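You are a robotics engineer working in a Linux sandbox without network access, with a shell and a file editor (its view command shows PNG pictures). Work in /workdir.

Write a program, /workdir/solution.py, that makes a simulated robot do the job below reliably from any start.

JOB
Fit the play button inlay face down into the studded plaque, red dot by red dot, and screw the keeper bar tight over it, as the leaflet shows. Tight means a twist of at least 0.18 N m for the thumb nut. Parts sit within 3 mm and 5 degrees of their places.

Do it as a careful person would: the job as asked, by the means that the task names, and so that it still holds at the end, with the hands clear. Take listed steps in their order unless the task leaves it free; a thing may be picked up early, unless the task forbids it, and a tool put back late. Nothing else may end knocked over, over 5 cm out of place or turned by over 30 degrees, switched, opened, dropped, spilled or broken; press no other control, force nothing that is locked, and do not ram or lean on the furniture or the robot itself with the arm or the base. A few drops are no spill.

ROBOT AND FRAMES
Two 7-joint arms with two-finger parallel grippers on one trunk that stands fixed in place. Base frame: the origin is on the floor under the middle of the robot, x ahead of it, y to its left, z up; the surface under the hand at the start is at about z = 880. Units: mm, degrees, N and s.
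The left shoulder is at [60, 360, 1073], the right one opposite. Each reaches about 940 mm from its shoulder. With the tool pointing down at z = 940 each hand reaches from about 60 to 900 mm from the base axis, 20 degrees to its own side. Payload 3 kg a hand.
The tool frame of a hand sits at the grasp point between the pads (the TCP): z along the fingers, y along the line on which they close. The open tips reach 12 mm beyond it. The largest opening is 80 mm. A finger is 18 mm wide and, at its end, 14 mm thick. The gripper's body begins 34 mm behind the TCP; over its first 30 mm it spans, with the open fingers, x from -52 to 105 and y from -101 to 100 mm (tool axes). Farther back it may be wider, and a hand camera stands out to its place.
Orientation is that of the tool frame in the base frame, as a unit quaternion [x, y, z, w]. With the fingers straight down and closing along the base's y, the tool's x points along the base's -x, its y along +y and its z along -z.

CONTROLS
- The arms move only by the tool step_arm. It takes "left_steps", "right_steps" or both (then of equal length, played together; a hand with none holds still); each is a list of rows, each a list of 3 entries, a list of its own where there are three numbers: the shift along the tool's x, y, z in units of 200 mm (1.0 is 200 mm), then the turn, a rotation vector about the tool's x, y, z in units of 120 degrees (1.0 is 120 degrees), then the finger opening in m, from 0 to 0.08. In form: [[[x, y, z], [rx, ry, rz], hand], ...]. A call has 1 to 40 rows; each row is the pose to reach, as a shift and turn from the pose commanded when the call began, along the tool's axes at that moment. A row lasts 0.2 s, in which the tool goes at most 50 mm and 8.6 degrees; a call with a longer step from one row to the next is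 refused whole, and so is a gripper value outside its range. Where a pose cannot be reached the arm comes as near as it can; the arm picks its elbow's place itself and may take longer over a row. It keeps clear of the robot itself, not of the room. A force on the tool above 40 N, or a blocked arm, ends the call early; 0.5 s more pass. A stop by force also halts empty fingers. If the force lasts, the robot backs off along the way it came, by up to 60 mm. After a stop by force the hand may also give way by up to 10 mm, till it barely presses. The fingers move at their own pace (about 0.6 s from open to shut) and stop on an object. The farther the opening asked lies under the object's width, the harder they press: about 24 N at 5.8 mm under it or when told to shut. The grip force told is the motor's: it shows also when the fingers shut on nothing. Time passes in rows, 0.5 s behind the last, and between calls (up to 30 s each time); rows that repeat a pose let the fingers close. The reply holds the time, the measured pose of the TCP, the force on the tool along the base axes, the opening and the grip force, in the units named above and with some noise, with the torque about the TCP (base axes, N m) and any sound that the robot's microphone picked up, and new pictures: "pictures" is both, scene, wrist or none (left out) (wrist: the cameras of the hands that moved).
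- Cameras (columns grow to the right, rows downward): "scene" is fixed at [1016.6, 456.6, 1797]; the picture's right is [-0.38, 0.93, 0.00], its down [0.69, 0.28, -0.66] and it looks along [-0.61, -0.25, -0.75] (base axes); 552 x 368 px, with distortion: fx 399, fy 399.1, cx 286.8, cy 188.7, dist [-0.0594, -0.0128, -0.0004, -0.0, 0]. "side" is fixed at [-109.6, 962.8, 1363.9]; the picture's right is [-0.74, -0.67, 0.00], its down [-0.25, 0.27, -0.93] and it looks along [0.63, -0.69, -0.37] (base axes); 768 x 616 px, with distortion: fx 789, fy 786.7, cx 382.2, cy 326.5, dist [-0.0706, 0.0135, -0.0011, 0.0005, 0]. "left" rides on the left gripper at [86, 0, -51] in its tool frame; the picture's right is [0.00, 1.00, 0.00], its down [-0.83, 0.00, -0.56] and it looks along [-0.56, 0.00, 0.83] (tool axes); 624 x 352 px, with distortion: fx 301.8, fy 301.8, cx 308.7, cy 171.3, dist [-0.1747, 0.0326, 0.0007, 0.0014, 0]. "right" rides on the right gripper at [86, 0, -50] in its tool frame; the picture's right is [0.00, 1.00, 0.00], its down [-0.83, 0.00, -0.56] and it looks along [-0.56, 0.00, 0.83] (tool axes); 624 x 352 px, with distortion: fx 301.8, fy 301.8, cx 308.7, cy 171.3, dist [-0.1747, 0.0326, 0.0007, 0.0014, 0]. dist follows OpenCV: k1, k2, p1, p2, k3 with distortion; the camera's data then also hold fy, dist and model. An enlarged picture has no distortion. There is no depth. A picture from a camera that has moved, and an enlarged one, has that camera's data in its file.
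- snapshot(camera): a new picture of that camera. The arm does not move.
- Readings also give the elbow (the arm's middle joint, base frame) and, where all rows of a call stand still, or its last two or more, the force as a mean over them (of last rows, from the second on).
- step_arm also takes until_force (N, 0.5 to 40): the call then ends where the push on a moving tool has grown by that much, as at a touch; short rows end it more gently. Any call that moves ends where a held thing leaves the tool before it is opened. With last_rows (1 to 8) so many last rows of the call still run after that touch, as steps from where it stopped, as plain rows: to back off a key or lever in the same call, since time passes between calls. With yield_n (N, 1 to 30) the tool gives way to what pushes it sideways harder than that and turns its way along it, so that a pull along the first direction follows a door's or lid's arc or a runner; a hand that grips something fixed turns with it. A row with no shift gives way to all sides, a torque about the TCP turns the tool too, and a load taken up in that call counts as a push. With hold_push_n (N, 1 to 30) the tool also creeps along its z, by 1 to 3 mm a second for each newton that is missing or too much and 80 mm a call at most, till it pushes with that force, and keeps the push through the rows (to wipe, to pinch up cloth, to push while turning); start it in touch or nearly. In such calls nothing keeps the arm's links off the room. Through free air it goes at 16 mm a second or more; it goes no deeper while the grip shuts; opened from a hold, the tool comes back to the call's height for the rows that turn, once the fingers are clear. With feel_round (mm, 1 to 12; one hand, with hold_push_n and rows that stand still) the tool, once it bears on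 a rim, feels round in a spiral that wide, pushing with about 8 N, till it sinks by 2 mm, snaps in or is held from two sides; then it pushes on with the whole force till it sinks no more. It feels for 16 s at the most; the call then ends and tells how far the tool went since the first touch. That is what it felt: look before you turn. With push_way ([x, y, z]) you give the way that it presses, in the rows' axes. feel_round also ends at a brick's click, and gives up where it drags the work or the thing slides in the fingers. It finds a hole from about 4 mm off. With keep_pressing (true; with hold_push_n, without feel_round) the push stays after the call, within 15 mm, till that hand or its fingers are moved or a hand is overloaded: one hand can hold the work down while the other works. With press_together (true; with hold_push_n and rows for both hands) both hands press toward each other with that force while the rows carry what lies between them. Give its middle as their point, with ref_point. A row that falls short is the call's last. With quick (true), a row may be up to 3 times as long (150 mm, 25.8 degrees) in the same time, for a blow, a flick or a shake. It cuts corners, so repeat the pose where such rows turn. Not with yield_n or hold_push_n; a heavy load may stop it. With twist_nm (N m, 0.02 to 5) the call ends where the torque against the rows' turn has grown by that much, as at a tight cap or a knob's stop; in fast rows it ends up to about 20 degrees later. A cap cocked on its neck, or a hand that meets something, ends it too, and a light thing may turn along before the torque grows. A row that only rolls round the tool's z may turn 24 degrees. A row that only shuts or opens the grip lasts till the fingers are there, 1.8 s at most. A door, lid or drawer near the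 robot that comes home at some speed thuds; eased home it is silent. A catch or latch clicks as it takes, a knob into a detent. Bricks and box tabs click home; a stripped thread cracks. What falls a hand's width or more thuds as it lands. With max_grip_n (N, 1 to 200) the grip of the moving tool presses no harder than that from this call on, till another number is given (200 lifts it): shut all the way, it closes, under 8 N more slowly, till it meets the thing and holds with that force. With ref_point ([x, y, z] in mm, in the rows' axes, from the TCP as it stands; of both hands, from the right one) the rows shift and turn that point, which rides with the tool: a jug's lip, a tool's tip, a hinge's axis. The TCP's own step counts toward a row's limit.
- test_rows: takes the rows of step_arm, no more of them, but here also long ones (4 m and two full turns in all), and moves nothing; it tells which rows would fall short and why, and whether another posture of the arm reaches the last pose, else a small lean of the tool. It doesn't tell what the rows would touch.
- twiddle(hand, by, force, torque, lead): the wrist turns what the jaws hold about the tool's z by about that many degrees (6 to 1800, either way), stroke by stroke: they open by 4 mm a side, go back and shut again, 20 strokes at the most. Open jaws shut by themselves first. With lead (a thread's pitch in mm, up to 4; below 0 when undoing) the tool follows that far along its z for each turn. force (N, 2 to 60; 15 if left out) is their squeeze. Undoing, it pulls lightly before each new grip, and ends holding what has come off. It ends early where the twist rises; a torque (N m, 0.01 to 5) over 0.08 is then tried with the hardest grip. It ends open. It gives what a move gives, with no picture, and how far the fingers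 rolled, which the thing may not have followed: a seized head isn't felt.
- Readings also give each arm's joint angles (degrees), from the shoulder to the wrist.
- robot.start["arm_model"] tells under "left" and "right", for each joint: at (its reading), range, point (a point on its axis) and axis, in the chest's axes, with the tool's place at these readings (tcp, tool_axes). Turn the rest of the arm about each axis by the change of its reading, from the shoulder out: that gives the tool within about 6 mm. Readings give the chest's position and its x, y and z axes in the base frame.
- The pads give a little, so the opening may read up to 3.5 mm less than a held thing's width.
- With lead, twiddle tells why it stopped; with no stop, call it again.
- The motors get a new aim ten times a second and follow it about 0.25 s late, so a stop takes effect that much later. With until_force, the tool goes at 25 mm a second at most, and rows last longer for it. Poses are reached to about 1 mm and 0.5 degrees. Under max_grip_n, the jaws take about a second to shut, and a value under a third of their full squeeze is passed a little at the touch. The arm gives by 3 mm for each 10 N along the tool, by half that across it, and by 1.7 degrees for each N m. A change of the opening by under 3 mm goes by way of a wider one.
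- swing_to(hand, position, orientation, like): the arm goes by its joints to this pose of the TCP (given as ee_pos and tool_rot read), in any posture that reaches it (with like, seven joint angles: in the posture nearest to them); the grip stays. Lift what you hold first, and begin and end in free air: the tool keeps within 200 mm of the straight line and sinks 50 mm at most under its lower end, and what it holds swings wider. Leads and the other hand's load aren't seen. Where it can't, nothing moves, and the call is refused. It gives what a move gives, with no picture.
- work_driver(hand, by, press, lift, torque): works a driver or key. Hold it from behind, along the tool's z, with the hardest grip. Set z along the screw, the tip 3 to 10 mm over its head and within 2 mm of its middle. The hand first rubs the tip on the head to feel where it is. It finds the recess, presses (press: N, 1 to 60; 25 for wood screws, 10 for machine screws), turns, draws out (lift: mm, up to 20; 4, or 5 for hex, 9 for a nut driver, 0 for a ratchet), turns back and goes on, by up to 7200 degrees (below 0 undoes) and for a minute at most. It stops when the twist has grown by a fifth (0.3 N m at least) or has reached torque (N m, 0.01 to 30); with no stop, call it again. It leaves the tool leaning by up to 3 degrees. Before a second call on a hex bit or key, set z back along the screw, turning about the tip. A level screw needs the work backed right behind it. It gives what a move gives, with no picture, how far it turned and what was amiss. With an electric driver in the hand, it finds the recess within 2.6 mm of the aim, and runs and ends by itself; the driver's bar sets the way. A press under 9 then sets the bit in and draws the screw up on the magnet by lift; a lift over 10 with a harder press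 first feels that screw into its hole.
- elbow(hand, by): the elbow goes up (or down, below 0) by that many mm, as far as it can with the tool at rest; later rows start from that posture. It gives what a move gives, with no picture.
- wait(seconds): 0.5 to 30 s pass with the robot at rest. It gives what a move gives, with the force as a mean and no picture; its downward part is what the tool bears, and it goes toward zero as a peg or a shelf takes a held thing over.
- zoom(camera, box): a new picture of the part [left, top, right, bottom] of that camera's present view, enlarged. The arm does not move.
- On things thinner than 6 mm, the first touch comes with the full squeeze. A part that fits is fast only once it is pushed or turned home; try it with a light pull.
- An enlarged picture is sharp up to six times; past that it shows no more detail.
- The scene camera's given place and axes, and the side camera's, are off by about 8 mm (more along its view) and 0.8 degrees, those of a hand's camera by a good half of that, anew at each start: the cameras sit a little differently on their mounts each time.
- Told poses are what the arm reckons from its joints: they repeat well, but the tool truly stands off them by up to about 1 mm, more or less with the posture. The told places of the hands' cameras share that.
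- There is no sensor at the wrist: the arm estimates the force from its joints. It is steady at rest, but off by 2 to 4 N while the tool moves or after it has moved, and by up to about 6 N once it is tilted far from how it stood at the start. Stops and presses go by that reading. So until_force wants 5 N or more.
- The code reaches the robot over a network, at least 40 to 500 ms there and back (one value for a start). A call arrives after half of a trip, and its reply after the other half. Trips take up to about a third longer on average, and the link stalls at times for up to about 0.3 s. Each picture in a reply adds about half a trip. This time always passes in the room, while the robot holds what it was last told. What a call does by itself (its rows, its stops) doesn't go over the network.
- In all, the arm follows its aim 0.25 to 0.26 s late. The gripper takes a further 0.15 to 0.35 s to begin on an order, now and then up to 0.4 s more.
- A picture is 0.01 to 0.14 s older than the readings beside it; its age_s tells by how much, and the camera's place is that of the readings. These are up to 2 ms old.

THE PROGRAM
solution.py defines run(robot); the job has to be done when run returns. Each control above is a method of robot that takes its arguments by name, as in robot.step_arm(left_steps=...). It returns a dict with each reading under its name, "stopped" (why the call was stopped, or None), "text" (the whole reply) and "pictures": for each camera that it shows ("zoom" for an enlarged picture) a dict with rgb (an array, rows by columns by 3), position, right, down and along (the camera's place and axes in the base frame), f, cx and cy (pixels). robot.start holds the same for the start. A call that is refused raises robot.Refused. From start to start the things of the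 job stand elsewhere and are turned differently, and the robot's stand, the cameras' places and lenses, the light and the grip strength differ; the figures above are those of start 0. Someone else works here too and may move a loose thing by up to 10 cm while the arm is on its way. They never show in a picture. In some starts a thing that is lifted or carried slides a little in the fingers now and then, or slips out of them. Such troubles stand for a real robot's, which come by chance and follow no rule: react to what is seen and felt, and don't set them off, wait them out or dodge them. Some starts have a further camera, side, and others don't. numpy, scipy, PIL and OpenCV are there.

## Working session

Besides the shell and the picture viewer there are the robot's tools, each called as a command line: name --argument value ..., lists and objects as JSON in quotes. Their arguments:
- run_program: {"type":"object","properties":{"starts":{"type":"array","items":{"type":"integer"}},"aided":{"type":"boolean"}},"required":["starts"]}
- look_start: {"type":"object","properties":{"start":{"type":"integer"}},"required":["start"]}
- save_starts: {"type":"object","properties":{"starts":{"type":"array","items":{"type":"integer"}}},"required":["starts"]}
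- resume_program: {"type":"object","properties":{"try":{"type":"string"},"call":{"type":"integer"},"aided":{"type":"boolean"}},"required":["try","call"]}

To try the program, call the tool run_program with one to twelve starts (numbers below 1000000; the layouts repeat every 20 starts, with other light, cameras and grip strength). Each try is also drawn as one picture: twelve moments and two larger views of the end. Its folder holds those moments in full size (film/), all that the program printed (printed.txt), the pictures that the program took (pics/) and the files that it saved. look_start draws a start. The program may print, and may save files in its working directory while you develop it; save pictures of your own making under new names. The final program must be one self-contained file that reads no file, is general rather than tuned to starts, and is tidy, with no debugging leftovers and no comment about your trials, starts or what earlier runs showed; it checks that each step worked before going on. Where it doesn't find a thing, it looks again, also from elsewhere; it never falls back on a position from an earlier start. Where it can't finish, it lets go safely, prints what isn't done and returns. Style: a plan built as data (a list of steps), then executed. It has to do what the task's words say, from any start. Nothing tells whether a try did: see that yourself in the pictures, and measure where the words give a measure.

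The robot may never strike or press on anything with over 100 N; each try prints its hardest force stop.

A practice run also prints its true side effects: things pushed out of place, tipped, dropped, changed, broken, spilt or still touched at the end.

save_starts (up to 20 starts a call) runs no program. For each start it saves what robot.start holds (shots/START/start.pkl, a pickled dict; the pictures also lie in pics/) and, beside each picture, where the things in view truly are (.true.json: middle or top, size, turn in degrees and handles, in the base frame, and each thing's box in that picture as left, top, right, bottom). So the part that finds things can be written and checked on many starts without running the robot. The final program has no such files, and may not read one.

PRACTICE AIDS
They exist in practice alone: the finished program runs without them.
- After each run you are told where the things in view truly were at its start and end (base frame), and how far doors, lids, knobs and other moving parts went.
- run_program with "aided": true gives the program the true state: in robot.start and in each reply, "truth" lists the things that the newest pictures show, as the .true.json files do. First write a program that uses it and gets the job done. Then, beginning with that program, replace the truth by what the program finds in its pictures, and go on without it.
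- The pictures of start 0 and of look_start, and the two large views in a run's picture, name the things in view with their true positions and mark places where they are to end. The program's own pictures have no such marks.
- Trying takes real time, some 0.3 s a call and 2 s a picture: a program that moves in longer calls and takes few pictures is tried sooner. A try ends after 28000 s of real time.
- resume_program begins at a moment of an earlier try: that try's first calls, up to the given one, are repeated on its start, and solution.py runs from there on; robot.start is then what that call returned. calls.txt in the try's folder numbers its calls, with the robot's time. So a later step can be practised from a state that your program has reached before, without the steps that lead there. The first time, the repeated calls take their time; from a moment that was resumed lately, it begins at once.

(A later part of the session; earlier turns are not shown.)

```bash
cd /workdir; for s in 11 51; do echo == $s; cut -c1-200 runs/008_start$s/dbg.txt | sed 's/ j \[.*\] \[/ [/'; done; tail -n +25 runs/008_start5/dbg.txt | grep -v "^left\|^chest\|^right\|^hand r" | sed 's/ j \[[^]]*\]//' | cut -c1-250
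```

```text
== 11
go l t 2.7 [ 499.4  330.1 1279.9] e [-0.6  0.1 -0.1] [ 0.  -0.1  0.1] F [0.7, 0.2, -0.9] Tz -0.02 op 80.0 0.0 []
[ 403.9087663  -206.          903.82042454] [-3.59087663e+01  6.76542156e-15 -2.13204245e+01] [ 4.17148918e+01 -6.76542156e-15 -1.96667289e+00]
go r t 6.0 [ 403.6 -205.4  973.9] e [-0.3  0.6  0.1] [-0.2  0.   0.1] F [-0.2, 0.5, -0.3] Tz 0.06 op 80.0 0.0 []
go r t 9.6 [ 404.  -205.4  904. ] e [0.1 0.6 0.2] [-0.2  0.  -0. ] F [-0.7, -0.9, -0.1] Tz 0.12 op 80.0 0.0 []
   TRUE keeper bar [([384.0, -206.0, 891.0], -89.0, 51, [880.0, 901.0])]
go r t 12.6 [ 415.6 -206.2  904.2] e [-10.3  -0.2   0.4] [-0.2  0.  -0. ] F [-0.9, 0.5, -0.7] Tz 0.06 op 80.0 0.1 ["stopped in row 10 (right hand): the force on the too
   TRUE keeper bar [([386.0, -206.0, 890.0], -90.0, 90, [880.0, 900.0])]
go r t 13.9 [ 412.4 -206.   904.3] e [0.8 0.2 0.1] [0. 0. 0.] F [0.2, 0.9, 0.1] Tz 0.03 op 80.0 0.1 []
go r t 15.0 [ 411.3 -205.8  944.4] e [-0.3  0.4  0.2] [ 0.2 -0.1  0. ] F [-1.0, 0.3, -1.9] Tz -0.09 op 80.0 0.0 []
   TRUE keeper bar [([386.0, -206.0, 890.0], -90.0, 90, [880.0, 900.0])]
go r t 16.6 [ 390.8 -205.6  921.4] e [ 0.3  0.4 -0.6] [ 0.4 -0.2  0.2] F [-0.2, -0.1, -1.5] Tz 0.08 op 29.6 0.1 []
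go r t 19.3 [ 391.3 -205.4  906.9] e [0.8 0.6 2.9] [ 0.3 -0.3  0.2] F [-0.8, 0.2, 0.4] Tz 0.02 op 29.6 0.1 ["stopped in row 10 (right hand): the force on the tool chang
go r t 20.4 [ 391.2 -205.4  907.4] e [-0.1  0.  -0.2] [ 0.4 -0.2  0.2] F [-0.7, 0.1, -0.5] Tz -0.03 op 29.6 0.1 []
hand r t 22.1 [ 390.3 -205.3  907.8] e [-1.   0.1  0.2] [-0.2 -0.3  0.2] F [-3.6, 0.5, 0.6] Tz 0.05 op 8.1 25.2 []
go r t 23.2 [ 391.3 -205.1  937.6] e [0.  0.3 0. ] [-0.1 -0.4  0.2] F [-0.2, -0.4, -1.8] Tz -0.06 op 8.1 25.2 []
   TRUE keeper bar [([391.0, -205.0, 920.0], -90.0, 88, [910.0, 931.0])]
== 51
go l t 2.2 [ 500.1  330.5 1280.2] e [0.1 0.5 0.2] [-0.1  0.   0. ] F [-1.4, -0.7, -0.5] Tz 0.07 op 80.0 0.2 []
go r t 5.4 [ 378.5 -206.4  967.4] e [-0.5 -0.4 -0.1] [-0.2  0.  -0.2] F [0.6, -0.4, -0.1] Tz -0.02 op 40.2 0.1 []
go r t 7.3 [ 379.5 -206.1  907.8] e [ 0.5 -0.1  0.3] [-0.1 -0.1 -0.2] F [0.8, -0.2, 1.9] Tz -0.06 op 40.2 0.1 []
hand r t 9.1 [ 379.  -206.   907.7] e [0.  0.  0.2] [-0.2  0.  -0.2] F [1.0, 0.0, 1.1] Tz -0.12 op 0.0 28.6 []
   TRUE keeper bar [([377.0, -205.0, 884.0], -87.0, 0, [880.0, 889.0])]
go r t 10.2 [ 376.  -206.1  907.6] e [ 0.  -0.1  0.1] [-0.1 -0.1 -0.2] F [2.5, -0.3, 0.7] Tz -0.15 op 0.0 28.6 []
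go r t 11.8 [ 376.2 -206.   901.6] e [0.2 0.  3.1] [-0.2  0.  -0.2] F [1.0, -0.6, 1.4] Tz -0.14 op 0.0 29.0 ["stopped in row 5 (right hand): the force on the tool chang
   TRUE keeper bar [([377.0, -205.0, 884.0], -87.0, 0, [880.0, 889.0])]
go r t 13.0 [ 376.3 -216.   901.5] e [ 0.1 95.  -0.1] [ 0.2 -0.2  0.1] F [-0.1, -0.4, 1.3] Tz -0.07 op 0.0 0.0 ['stops so far: 1, the hardest at 40 N', 'stopped in row 
   TRUE keeper bar [([377.0, -208.0, 884.0], -87.0, 0, [880.0, 889.0])]
go r t 14.3 [ 375.7 -216.   951.4] e [-0.6  0.  -0.1] [ 0.  -0.  -0.1] F [0.9, -0.8, 1.0] Tz -0.18 op 0.0 0.1 ['stops so far: 1, the hardest at 40 N']
   TRUE keeper bar [([377.0, -208.0, 884.0], -87.0, 0, [880.0, 889.0])]
go r t 57.8 [529.8 -37.1 980.6] e [-0.2 -0.1 -0.4] [-0.4  0.1 -0.4] F [0.0, -0.1, -0.9] Tz -0.03 op 24.4 24.4 []
go r t 59.0 [530.3 -37.  960.8] e [ 0.3  0.  -0.2] [0.1 0.  0.1] F [0.4, -1.0, -0.8] Tz -0.07 op 24.4 24.9 []
go r t 61.0 [530.2 -36.7 956.1] e [ 0.2  0.3 20.1] [-0.  -0.   0.1] F [0.2, 0.5, 0.5] Tz -0.06 op 24.4 25.3 ["stopped in row 6 (right hand): the force on the tool changed by as much as was asked; the commanded pose now lies on the row's line, as far 
   TRUE thumb nut [([532.0, -37.0, 948.0], 118.0, 1, [941.0, 954.0]), ([568.0, -239.0, 901.0], -34.0, 0, [895.0, 908.0])]
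go r t 67.8 [527.7 -37.1 945.7] e [ -2.5  -0.4 -10.4] [-0.1 -0.1  0. ] F [0.5, -0.8, 1.9] Tz 0.06 op 24.4 25.4 ['the right tool went since the first touch: [-2.8, -0.1, -10.3]', 'stopped in row 4 (right hand): it sank and bears again, or is held from
t: 67.8
the right tool went since the first touch: [-2.8, -0.1, -10.3]
stopped in row 4 (right hand): it sank and bears again, or is held from two sides; the commanded pose is now the measured one
sync r t 67.8 [527.7 -37.1 945.7] e [0. 0. 0.] [0. 0. 0.] F [0.5, -0.8, 1.9] Tz 0.06 op 24.4 25.4 ['the right tool went since the first touch: [-2.8, -0.1, -10.3]', 'stopped in row 4 (right hand): it sank and bears again, or is held from two sides; t
   TRUE thumb nut [([529.0, -37.0, 937.0], 118.0, 0, [931.0, 944.0]), ([568.0, -239.0, 901.0], -34.0, 0, [895.0, 908.0])]
go r t 69.9 [527.7 -37.1 945.7] e [ 0.  0. 12.] [0. 0. 0.] F [0.0, -1.1, 1.5] Tz 0.05 op 24.4 25.0 ["stopped in row 3 (right hand): the force on the tool changed by as much as was asked; the commanded pose now lies on the row's line, as far along as 
   TRUE thumb nut [([529.0, -37.0, 937.0], 118.0, 0, [931.0, 944.0]), ([568.0, -239.0, 901.0], -34.0, 0, [895.0, 908.0])]
go r t 73.7 [529.8 -37.2 945.6] e [-0.2 -0.2 -0.1] [0. 0. 0.] F [-1.1, 0.5, 1.2] Tz -0.02 op 34.3 0.1 []
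roll r t 78.9 [529.8 -37.  944.8] e [-0.2  0.  -0.2] [0.  0.2 0. ] F [-3.0, -1.1, 0.7] Tz -0.08 op 24.4 25.0 []
   TRUE thumb nut [([531.0, -38.0, 936.0], -142.0, 0, [930.0, 943.0]), ([568.0, -239.0, 901.0], -34.0, 0, [895.0, 908.0])]
roll r t 83.2 [529.9 -37.  944.7] e [-0.1  0.  -0.3] [-0.1 -0.   0.5] F [-0.8, -0.4, 0.8] Tz 0.05 op 34.3 0.1 []
roll r t 87.9 [529.9 -37.3 943.8] e [-0.1 -0.3 -0.5] [-0.1  0.1  0. ] F [-0.3, 0.2, -0.1] Tz -0.05 op 24.4 24.4 []
   TRUE thumb nut [([531.0, -37.0, 936.0], -35.0, 0, [929.0, 942.0]), ([568.0, -239.0, 901.0], -34.0, 0, [895.0, 908.0])]
roll r t 92.4 [530.  -36.8 944.4] e [-0.   0.2  0.1] [0.1 0.  0.3] F [0.1, 0.2, -0.1] Tz -0.12 op 34.3 0.0 []
roll r t 97.2 [529.8 -37.2 943.8] e [-0.2 -0.2  0.3] [-0.1  0.2 -0.1] F [-1.3, -1.0, 0.6] Tz 0.14 op 24.5 25.1 []
   TRUE thumb nut [([531.0, -37.0, 935.0], 69.0, 0, [929.0, 942.0]), ([568.0, -239.0, 901.0], -34.0, 0, [895.0, 908.0])]
roll r t 101.7 [530.2 -36.9 943.8] e [0.2 0.1 0.3] [0.1 0.  0.5] F [0.8, -0.5, -0.4] Tz -0.08 op 33.5 0.1 []
roll r t 106.4 [529.8 -37.3 942.6] e [-0.2 -0.3 -0.2] [-0.  -0.1 -0.1] F [0.6, -1.6, -1.0] Tz -0.04 op 25.1 24.8 []
   TRUE thumb nut [([530.0, -37.0, 934.0], 170.0, 0, [928.0, 941.0]), ([568.0, -239.0, 901.0], -34.0, 0, [895.0, 908.0])]
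roll r t 110.9 [530.1 -36.9 942.7] e [ 0.1  0.1 -0.1] [ 0.  -0.1  0.3] F [-0.8, -0.4, -0.2] Tz -0.21 op 34.2 0.1 []
roll r t 115.7 [530.2 -37.3 942. ] e [ 0.2 -0.3 -0.1] [ 0.1 -0.  -0.3] F [-1.4, -0.2, -0.6] Tz -0.06 op 25.2 25.4 []
   TRUE thumb nut [([531.0, -37.0, 934.0], -90.0, 0, [927.0, 940.0]), ([568.0, -239.0, 901.0], -34.0, 0, [895.0, 908.0])]
roll r t 120.1 [529.4 -36.6 942.4] e [-0.6  0.4  0.3] [ 0.  -0.1  0.5] F [-0.3, -0.1, 1.1] Tz -0.07 op 34.2 0.0 []
roll r t 124.9 [529.9 -37.3 941.5] e [-0.1 -0.3  0.1] [ 0.1  0.1 -0.1] F [0.2, -1.5, 0.1] Tz -0.12 op 24.6 24.7 []
   TRUE thumb nut [([531.0, -37.0, 933.0], 8.0, 0, [926.0, 939.0]), ([568.0, -239.0, 901.0], -34.0, 0, [895.0, 908.0])]
roll r t 129.4 [530.  -36.6 941.7] e [-0.   0.4  0.3] [ 0.1 -0.1  0.6] F [-0.7, -1.6, -0.6] Tz -0.06 op 33.6 0.0 []
roll r t 134.2 [530.  -37.5 941.1] e [-0.  -0.5  0.4] [-0.  -0.1 -0.1] F [-0.1, -0.2, 0.0] Tz -0.2 op 24.4 25.3 []
   TRUE thumb nut [([531.0, -37.0, 932.0], 109.0, 0, [926.0, 939.0]), ([568.0, -239.0, 901.0], -34.0, 0, [895.0, 908.0])]
roll r t 138.5 [529.9 -37.3 940.7] e [-0.1 -0.3  0. ] [ 0.1 -0.1  0.6] F [-0.4, -1.8, -0.2] Tz -0.06 op 34.3 0.1 []
roll r t 143.3 [530.2 -37.4 940. ] e [ 0.2 -0.4  0.1] [ 0.   0.  -0.1] F [0.9, -0.7, -0.4] Tz 0.02 op 24.4 24.9 []
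   TRUE thumb nut [([531.0, -37.0, 931.0], -143.0, 0, [925.0, 938.0]), ([568.0, -239.0, 901.0], -34.0, 0, [895.0, 908.0])]
roll r t 147.8 [529.6 -36.5 939.8] e [-0.4  0.5 -0.1] [ 0.  -0.1  0.2] F [-0.3, 0.4, -0.2] Tz -0.19 op 34.3 0.0 []
roll r t 152.6 [529.7 -37.6 939.3] e [-0.3 -0.6  0.1] [ 0.  -0.2 -0.1] F [0.2, -1.8, -0.7] Tz 0.04 op 24.4 24.9 []
   TRUE thumb nut [([530.0, -37.0, 931.0], -35.0, 0, [924.0, 937.0]), ([568.0, -239.0, 901.0], -34.0, 0, [895.0, 908.0])]
roll r t 156.8 [529.5 -36.2 939.5] e [-0.5  0.8  0.3] [ 0.  -0.1  0.6] F [-0.3, 0.4, -1.3] Tz -0.18 op 34.3 0.0 []
roll r t 160.6 [529.5 -37.2 939.1] e [-0.5 -0.2  0.6] [-3.000e-01 -1.000e-01  1.463e+02] F [-0.8, 0.2, 0.5] Tz 0.0 op 24.4 25.0 ['stopped in row 6 (right hand): the torque grew by the amount asked; the commanded pose is now the measured one']
   TRUE thumb nut [([530.0, -37.0, 931.0], -139.0, 0, [924.0, 937.0]), ([568.0, -239.0, 901.0], -34.0, 0, [895.0, 908.0])]
sync r t 163.1 [529.4 -37.2 939.1] e [-0.6 -0.2  0.6] [-0.1  0.1  0. ] F [-0.3, -0.3, 0.6] Tz -0.1 op 24.4 25.5 []
sync r t 166.9 [529.4 -37.2 939.1] e [0. 0. 0.] [0. 0. 0.] F [-0.6, -0.9, 0.7] Tz -0.21 op 34.3 0.0 []
sync r t 188.1 [528.5 -38.1 938.5] e [-0.9 -0.9 -0.6] [-0.  -0.2  0.2] F [-0.4, -1.4, 0.4] Tz -0.04 op 38.5 0.0 ['fingers rolled: 180.0', 'strokes: 3']
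   TRUE thumb nut [([529.0, -37.0, 931.0], -141.0, 0, [924.0, 937.0]), ([568.0, -239.0, 901.0], -34.0, 0, [895.0, 908.0])]
sync r t 216.8 [528.3 -37.8 938.3] e [-0.2  0.3 -0.2] [ -0.1  -0.1 -51.1] F [-0.9, -0.5, 0.2] Tz -0.1 op 37.9 0.1 ['fingers rolled: 206.0', 'strokes: 4', 'stopped: it turns too hard, or the strokes slip, at about 0.42 N m']
   TRUE thumb nut [([529.0, -37.0, 931.0], -144.0, 0, [924.0, 937.0]), ([568.0, -239.0, 901.0], -34.0, 0, [895.0, 908.0])]
go r t 220.7 [527.8 -38.2 998.4] e [-0.5 -0.4  0.1] [0. 0. 0.] F [-0.4, -1.0, -0.7] Tz -0.15 op 44.9 0.2 []
   TRUE keeper bar [([531.0, 19.0, 922.0], 89.0, 3, [914.0, 931.0])]
```

```bash
cd /workdir; ls; cat base.py; cat base2.py; cat ba.py
```

```text
__pycache__
ba.py
base.py
base2.py
mont.py
ortho.py
pics
runs
shots
solution.py
start0
tl.py
v
import numpy as np, cv2, pickle
from scipy.spatial.transform import Rotation as Rot
def down(yaw, pitch=0.0):
    return Rot.from_euler('z',yaw,degrees=True)*Rot.from_euler('y',pitch,degrees=True)*Rot.from_quat([0,1,0,0])
class Arm:
    def __init__(s,robot,side):
        s.r=robot; s.side=side; s.last=robot.start; s.grip=0.08
    @property
    def p(s): return np.array(s.last[s.side+'_ee_pos'],float)
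    @property
    def R(s): return Rot.from_quat(s.last[s.side+'_tool_rot'])
    def go(s,p,R=None,grip=None,step=40,hold=1,**kw):
        R=s.R if R is None else R
        if grip is not None: s.grip=grip
        d=s.R.inv().apply(np.array(p,float)-s.p); w=(s.R.inv()*R).as_rotvec(degrees=True)
        n=int(max(1,np.ceil(np.linalg.norm(d)/step),np.ceil(np.linalg.norm(w)/8)))
        rows=[[list(d*k/n/200),list(w*k/n/120),s.grip] for k in range(1,n+1)]
        rows+= [rows[-1]]*hold
        s.last=s.r.step_arm(**{s.side+'_steps':rows},**kw)
        return s.last
CAM=np.array([86.,0,-50.5]); ALONG=np.array([-0.562,0,0.827])
def proj_raw(pic,P):
    d=np.atleast_2d(P)-pic['position']
    z=d@pic['along']; x=d@pic['right']/z; y=d@pic['down']/z
    if 'dist' in pic:
        k1,k2,p1,p2,k3=pic['dist']; r2=x*x+y*y; g=1+k1*r2+k2*r2*r2
        x,y=x*g+2*p1*x*y+p2*(r2+2*x*x), y*g+p1*(r2+2*y*y)+2*p2*x*y
    return np.c_[x*pic['f']+pic['cx'],y*pic.get('fy',pic['f'])+pic['cy']]
def rawcam(arm):
    p0=arm.r.start['pictures'][arm.side]
    R0=Rot.from_quat(arm.r.start[arm.side+'_tool_rot']); t0=np.array(arm.r.start[arm.side+'_ee_pos'])
    D=arm.R*R0.inv()
    c={k:v for k,v in p0.items() if k!='rgb'}
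    c['position']=arm.p+D.apply(p0['position']-t0)
    for k in('right','down','along'): c[k]=D.apply(np.array(p0[k]))
    return c
LOG=[]
def zoom_at(arm,P,half,tag=''):
    c=rawcam(arm); P=np.array(P,float); half=np.ones(3)*half
    cs=P+half*np.array([[a,b,d] for a in(-1,1) for b in(-1,1) for d in(-1,1)])
    uv=proj_raw(c,cs); lo=np.clip(uv.min(0),0,[622,350]); hi=np.clip(uv.max(0),2,[624,352])
    r=arm.r.zoom(camera=arm.side,box=[int(lo[0]),int(lo[1]),int(hi[0]),int(hi[1])])
    p=r['pictures']['zoom']; p['tcp']=arm.p; p['quat']=arm.R.as_quat(); p['side']=arm.side; p['tag']=tag
    LOG.append(p)
    return p
def look(arm,P,dist,yaw,pitch=0,off=0):
    R=down(yaw,pitch); ray=Rot.from_euler('y',off,degrees=True).apply(ALONG)
    tcp=np.array(P,float)-R.apply(ray)*dist-R.apply(CAM)
    r=arm.go(tcp,R,hold=2)
    print('look',np.round(tcp,1),arm.p,r['stopped'], [l for l in r['text'].split('\n') if 'allow' in l or 'short' in l], r[arm.side+'_joint angles'])
def truth(robot):
    T={}
    for t in robot.start['truth']: T.setdefault(t['name'],[]).append(t)
    return T
def brief(tag,r,side):
    extra=[l for l in r['text'].split('\n') if not l.startswith(('left','right','chest','t:'))]
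    print(tag,'t',r['t'],r[side+'_ee_pos'],'F',r[side+'_ft_force'],'T',r[side+'_torque'],'op',r[side+'_opening'],r[side+'_gripper_force'],'stop',r['stopped'],extra)
def tr(r,name): return [(t['centre'],t['yaw'],t['tilt'],t['foot_top_z']) for t in r.get('truth',[]) if t['name']==name]
from base import *
import os,sys
from scipy.spatial.transform import Slerp
START=int(os.getcwd().split('start')[-1]) if 'start' in os.getcwd() else -1
sys.stdout=open('dbg.txt','w',buffering=1)
def rv(v): return Rot.from_rotvec(v,degrees=True)
class Arm2(Arm):
    def __init__(s,robot,side):
        super().__init__(robot,side); s.cp=s.p; s.cR=s.R
    def rows(s,way):
        rows=[];p,R=s.cp,s.cR
        for q,Q,g,step in way:
            q=np.array(q,float); w=(R.inv()*Q).as_rotvec(degrees=True)
            n=int(max(1,np.ceil(np.linalg.norm(q-p)/step),np.ceil(np.linalg.norm(w)/8)))
            for k in range(1,n+1):
                rows.append([list(s.cR.inv().apply(p+(q-p)*k/n-s.cp)/200),list((s.cR.inv()*R*rv(w*k/n)).as_rotvec(degrees=True)/120),g])
            p,R=q,Q
        return rows,p,R
    def go(s,p,R=None,grip=None,step=45,hold=1,tag='go',**kw):
        R=s.cR if R is None else R
        if grip is not None: s.grip=grip
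        rows,p,R=s.rows([(p,R,s.grip,step)]); rows+=[rows[-1]]*hold
        s.last=r=s.r.step_arm(**{s.side+'_steps':rows},**kw); s.cp,s.cR=p,R
        s.rep(tag)
        if r['stopped']: s.cp=s.p; s.cR=s.R
        return r
    def rep(s,tag):
        r=s.last;side=s.side
        extra=[l[:150] for l in r['text'].split('\n') if not l.startswith(('left','right','chest','t:'))]
        print(tag,side[0],'t',r['t'],s.p,'e',(s.p-s.cp).round(1),(s.R*s.cR.inv()).as_rotvec(degrees=True).round(1),'F',r[side+'_ft_force'],'Tz',r[side+'_torque'][2],'op',r[side+'_opening'],r[side+'_gripper_force'],'j',np.round(r[side+'_joint angles']).astype(int),extra)
    def hand(s,g,hold=2,**kw): return s.go(s.cp,s.cR,g,hold=hold,tag='hand',**kw)
    def roll(s,a,dz=0,pre=0,step=23.5,post=0,**kw):
        n=int(np.ceil(abs(a)/step))
        rows=[[[0,0,0],[0,0,0],s.grip]]*pre+[[[0,0,dz*k/n/200],[0,0,a*k/n/120],s.grip] for k in range(1,n+1)]
        rows+=[rows[-1]]*post
        s.last=r=s.r.step_arm(**{s.side+'_steps':rows},**kw); s.cp=s.cp+s.cR.apply([0,0,dz]); s.cR=s.cR*rv([0,0,a]); s.rep('roll')
        if r['stopped']: s.cR=s.R
        return r
    def sync(s,r): s.last=r; s.rep('sync'); s.cp=s.p; s.cR=s.R
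def see(robot,side,name):
    r=robot.snapshot(camera=side); print('   TRUE',name,tr(r,name)); return [t for t in r['truth'] if t['name']==name]
import pickle,cv2,numpy as np,sys
from scipy.spatial.transform import Rotation as Rot
from scipy.optimize import least_squares
from scipy.ndimage import map_coordinates
def seg(a,b,n):
    a=np.array(a,float);b=np.array(b,float);t=np.linspace(0,1,n)[:,None]
    return np.hstack([a+(b-a)*t,np.tile((b-a)/np.linalg.norm(b-a),(n,1))])
def circ(c,r,n,a0=0,a1=360):
    a=np.radians(np.linspace(a0,a1,n,endpoint=False)+(a1-a0)/n/2); u=np.c_[np.cos(a),np.sin(a),0*a]
    return np.hstack([np.array(c)+r*u,np.c_[-u[:,1],u[:,0],0*a]])
def proj(p,d,P,extra=(0,0,0)):
    q=(P-p['position'])@np.array([p['right'],p['down'],p['along']]).T
    q=Rot.from_rotvec(d[:3],degrees=True).apply(q)+d[3:6]
    return q[:,:2]/q[:,2:]*p['f']*(1+extra[0]/100)+[p['cx']+extra[1],p['cy']+extra[2]]
def search(img,uv,n,r):
    o=np.arange(-r-1,r+1.01,0.5); t=np.c_[-n[:,1],n[:,0]]
    pts=uv[:,None,None]+o[None,:,None,None]*n[:,None,None]+np.array([-2,0,2.])[None,None,:,None]*t[:,None,None]
    s=cv2.remap(img,pts[...,0].reshape(len(uv),-1).astype(np.float32),pts[...,1].reshape(len(uv),-1).astype(np.float32),cv2.INTER_CUBIC).reshape(len(uv),len(o),3,3).mean(2)
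    g=np.linalg.norm(s[:,2:]-s[:,:-2],axis=2); o=o[1:-1]
    k=np.argmax(g[:,1:-1]*np.exp(-0.5*(o[1:-1]/r)**2),1)+1; i=np.arange(len(k))
    a,b,c=g[i,k-1],g[i,k],g[i,k+1]
    off=o[k]+0.5*np.clip(0.5*(a-c)/np.minimum(a-2*b+c,-1e-6),-1,1)
    h,w=img.shape[:2]
    ok=(b>=a)&(b>=c)&(b>3)&(uv[:,0]>4)&(uv[:,0]<w-5)&(uv[:,1]>4)&(uv[:,1]<h-5)
    return uv+off[:,None]*n,ok
G=dict(W=73,far=64,px=27.7,py=42.7,ny=14,nx=45,dx=36,dy=32,dr=4.5,wx=20.5,wy=35,wz=-10,sy=57,sz=27,sr=2.)
def model(g):
    E=[seg([g['far'],-68,0],[g['far'],68,0],40),circ([g['dx'],g['dy'],0],g['dr'],24)]
    for s in(-1,1):
        E+=[seg([-60,s*g['W'],0],[60,s*g['W'],0],40),seg([-22,s*g['py'],0],[22,s*g['py'],0],16),seg([s*g['nx'],-5,0],[s*g['nx'],5,0],5),
            seg([-13,s*g['wy'],g['wz']],[13,s*g['wy'],g['wz']],12),seg([s*g['wx'],-27,g['wz']],[s*g['wx'],27,g['wz']],20),circ([0,s*g['sy'],g['sz']],g['sr'],8)]
        for t in(-1,1): E+=[seg([s*g['px'],t*16,0],[s*g['px'],t*37,0],8),seg([s*30,t*g['ny'],0],[s*36,t*g['ny'],0],4)]
    return np.vstack(E)
if __name__=='__main__':
    L=[p for p in pickle.load(open('runs/004_start0/log.pkl','rb')) if p['tag']=='plq']
    for p in L: p['img']=cv2.GaussianBlur(p['rgb'].astype(np.float32),(0,0),0.8)
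    keys=list(G); nv=len(L)
    x=np.r_[np.zeros(12),580,20,914,0,[G[k] for k in keys],0,0,0,np.zeros(6*nv)]
    def uvs(x,tang=False):
        g=dict(zip(keys,x[16:])); E=model(g); R=Rot.from_euler('z',x[15],degrees=True); P=R.apply(E[:,:3]+0.5*tang*E[:,3:])+x[12:15]
        k=16+len(keys); pv=x[k+3:].reshape(-1,6)
        return [proj(p,(x[:6] if p['side']=='left' else x[6:12])+v,P,x[k:k+3]) for p,v in zip(L,pv)]
    sig=np.r_[[.5]*3,[5]*3,[.5]*3,[5]*3,50,50,.01,5,np.full(len(keys),.01),.001,.001,.001,np.tile([.001]*6,nv)]; x0=x.copy()
    for it,r in enumerate([16,12,8,5,4,3,3,2,2]):
        if it==3: sig[16:16+len(keys)]=2; sig[-6*nv:]=np.tile([.05]*3+[.2]*3,nv); sig[14]=5
        if it==6: k=16+len(keys); sig[k:k+3]=1
        U=uvs(x);T=uvs(x,True);M=[]
        for p,u,t in zip(L,U,T):
            t=(t-u)/np.linalg.norm(t-u,axis=1)[:,None]; n=np.c_[-t[:,1],t[:,0]]; m,ok=search(p['img'],u,n,r); M.append((m,n,ok))
        def res(x): return np.concatenate([((u-m)*n).sum(1)[ok] for u,(m,n,ok) in zip(uvs(x),M)])
        for _ in range(4):
            r0=res(x); J=np.stack([(res(x+1e-4*e)-r0)/1e-4 for e in np.eye(len(x))],1) if _==0 else J
            w=1/(1+(r0/(r/6))**2)
            x=x-np.linalg.solve(J.T@(J*w[:,None])+np.diag(1/sig**2),J.T@(w*r0)+(x-x0)/sig**2)
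        print(r,len(r0),np.median(abs(res(x))).round(3),x[:16].round(2))
    k=16+len(keys); print(dict(zip(keys,x[16:].round(2).tolist())),x[k:k+3]); print(x[k+3:].reshape(-1,6).round(2))
    ims=[]
    for p,u in list(zip(L,uvs(x)))[:6:2]+list(zip(L,uvs(x)))[6:7]:
        im=cv2.resize(p['rgb'][...,::-1],None,fx=1.5,fy=1.5)
        for a in u: cv2.circle(im,tuple(((a+.5)*1.5-.5).round().astype(int).tolist()),1,(0,255,0),-1)
        ims.append(im)
    cv2.imwrite('v/a.png',np.vstack([np.hstack(ims[:2]),np.hstack(ims[2:])]))
```

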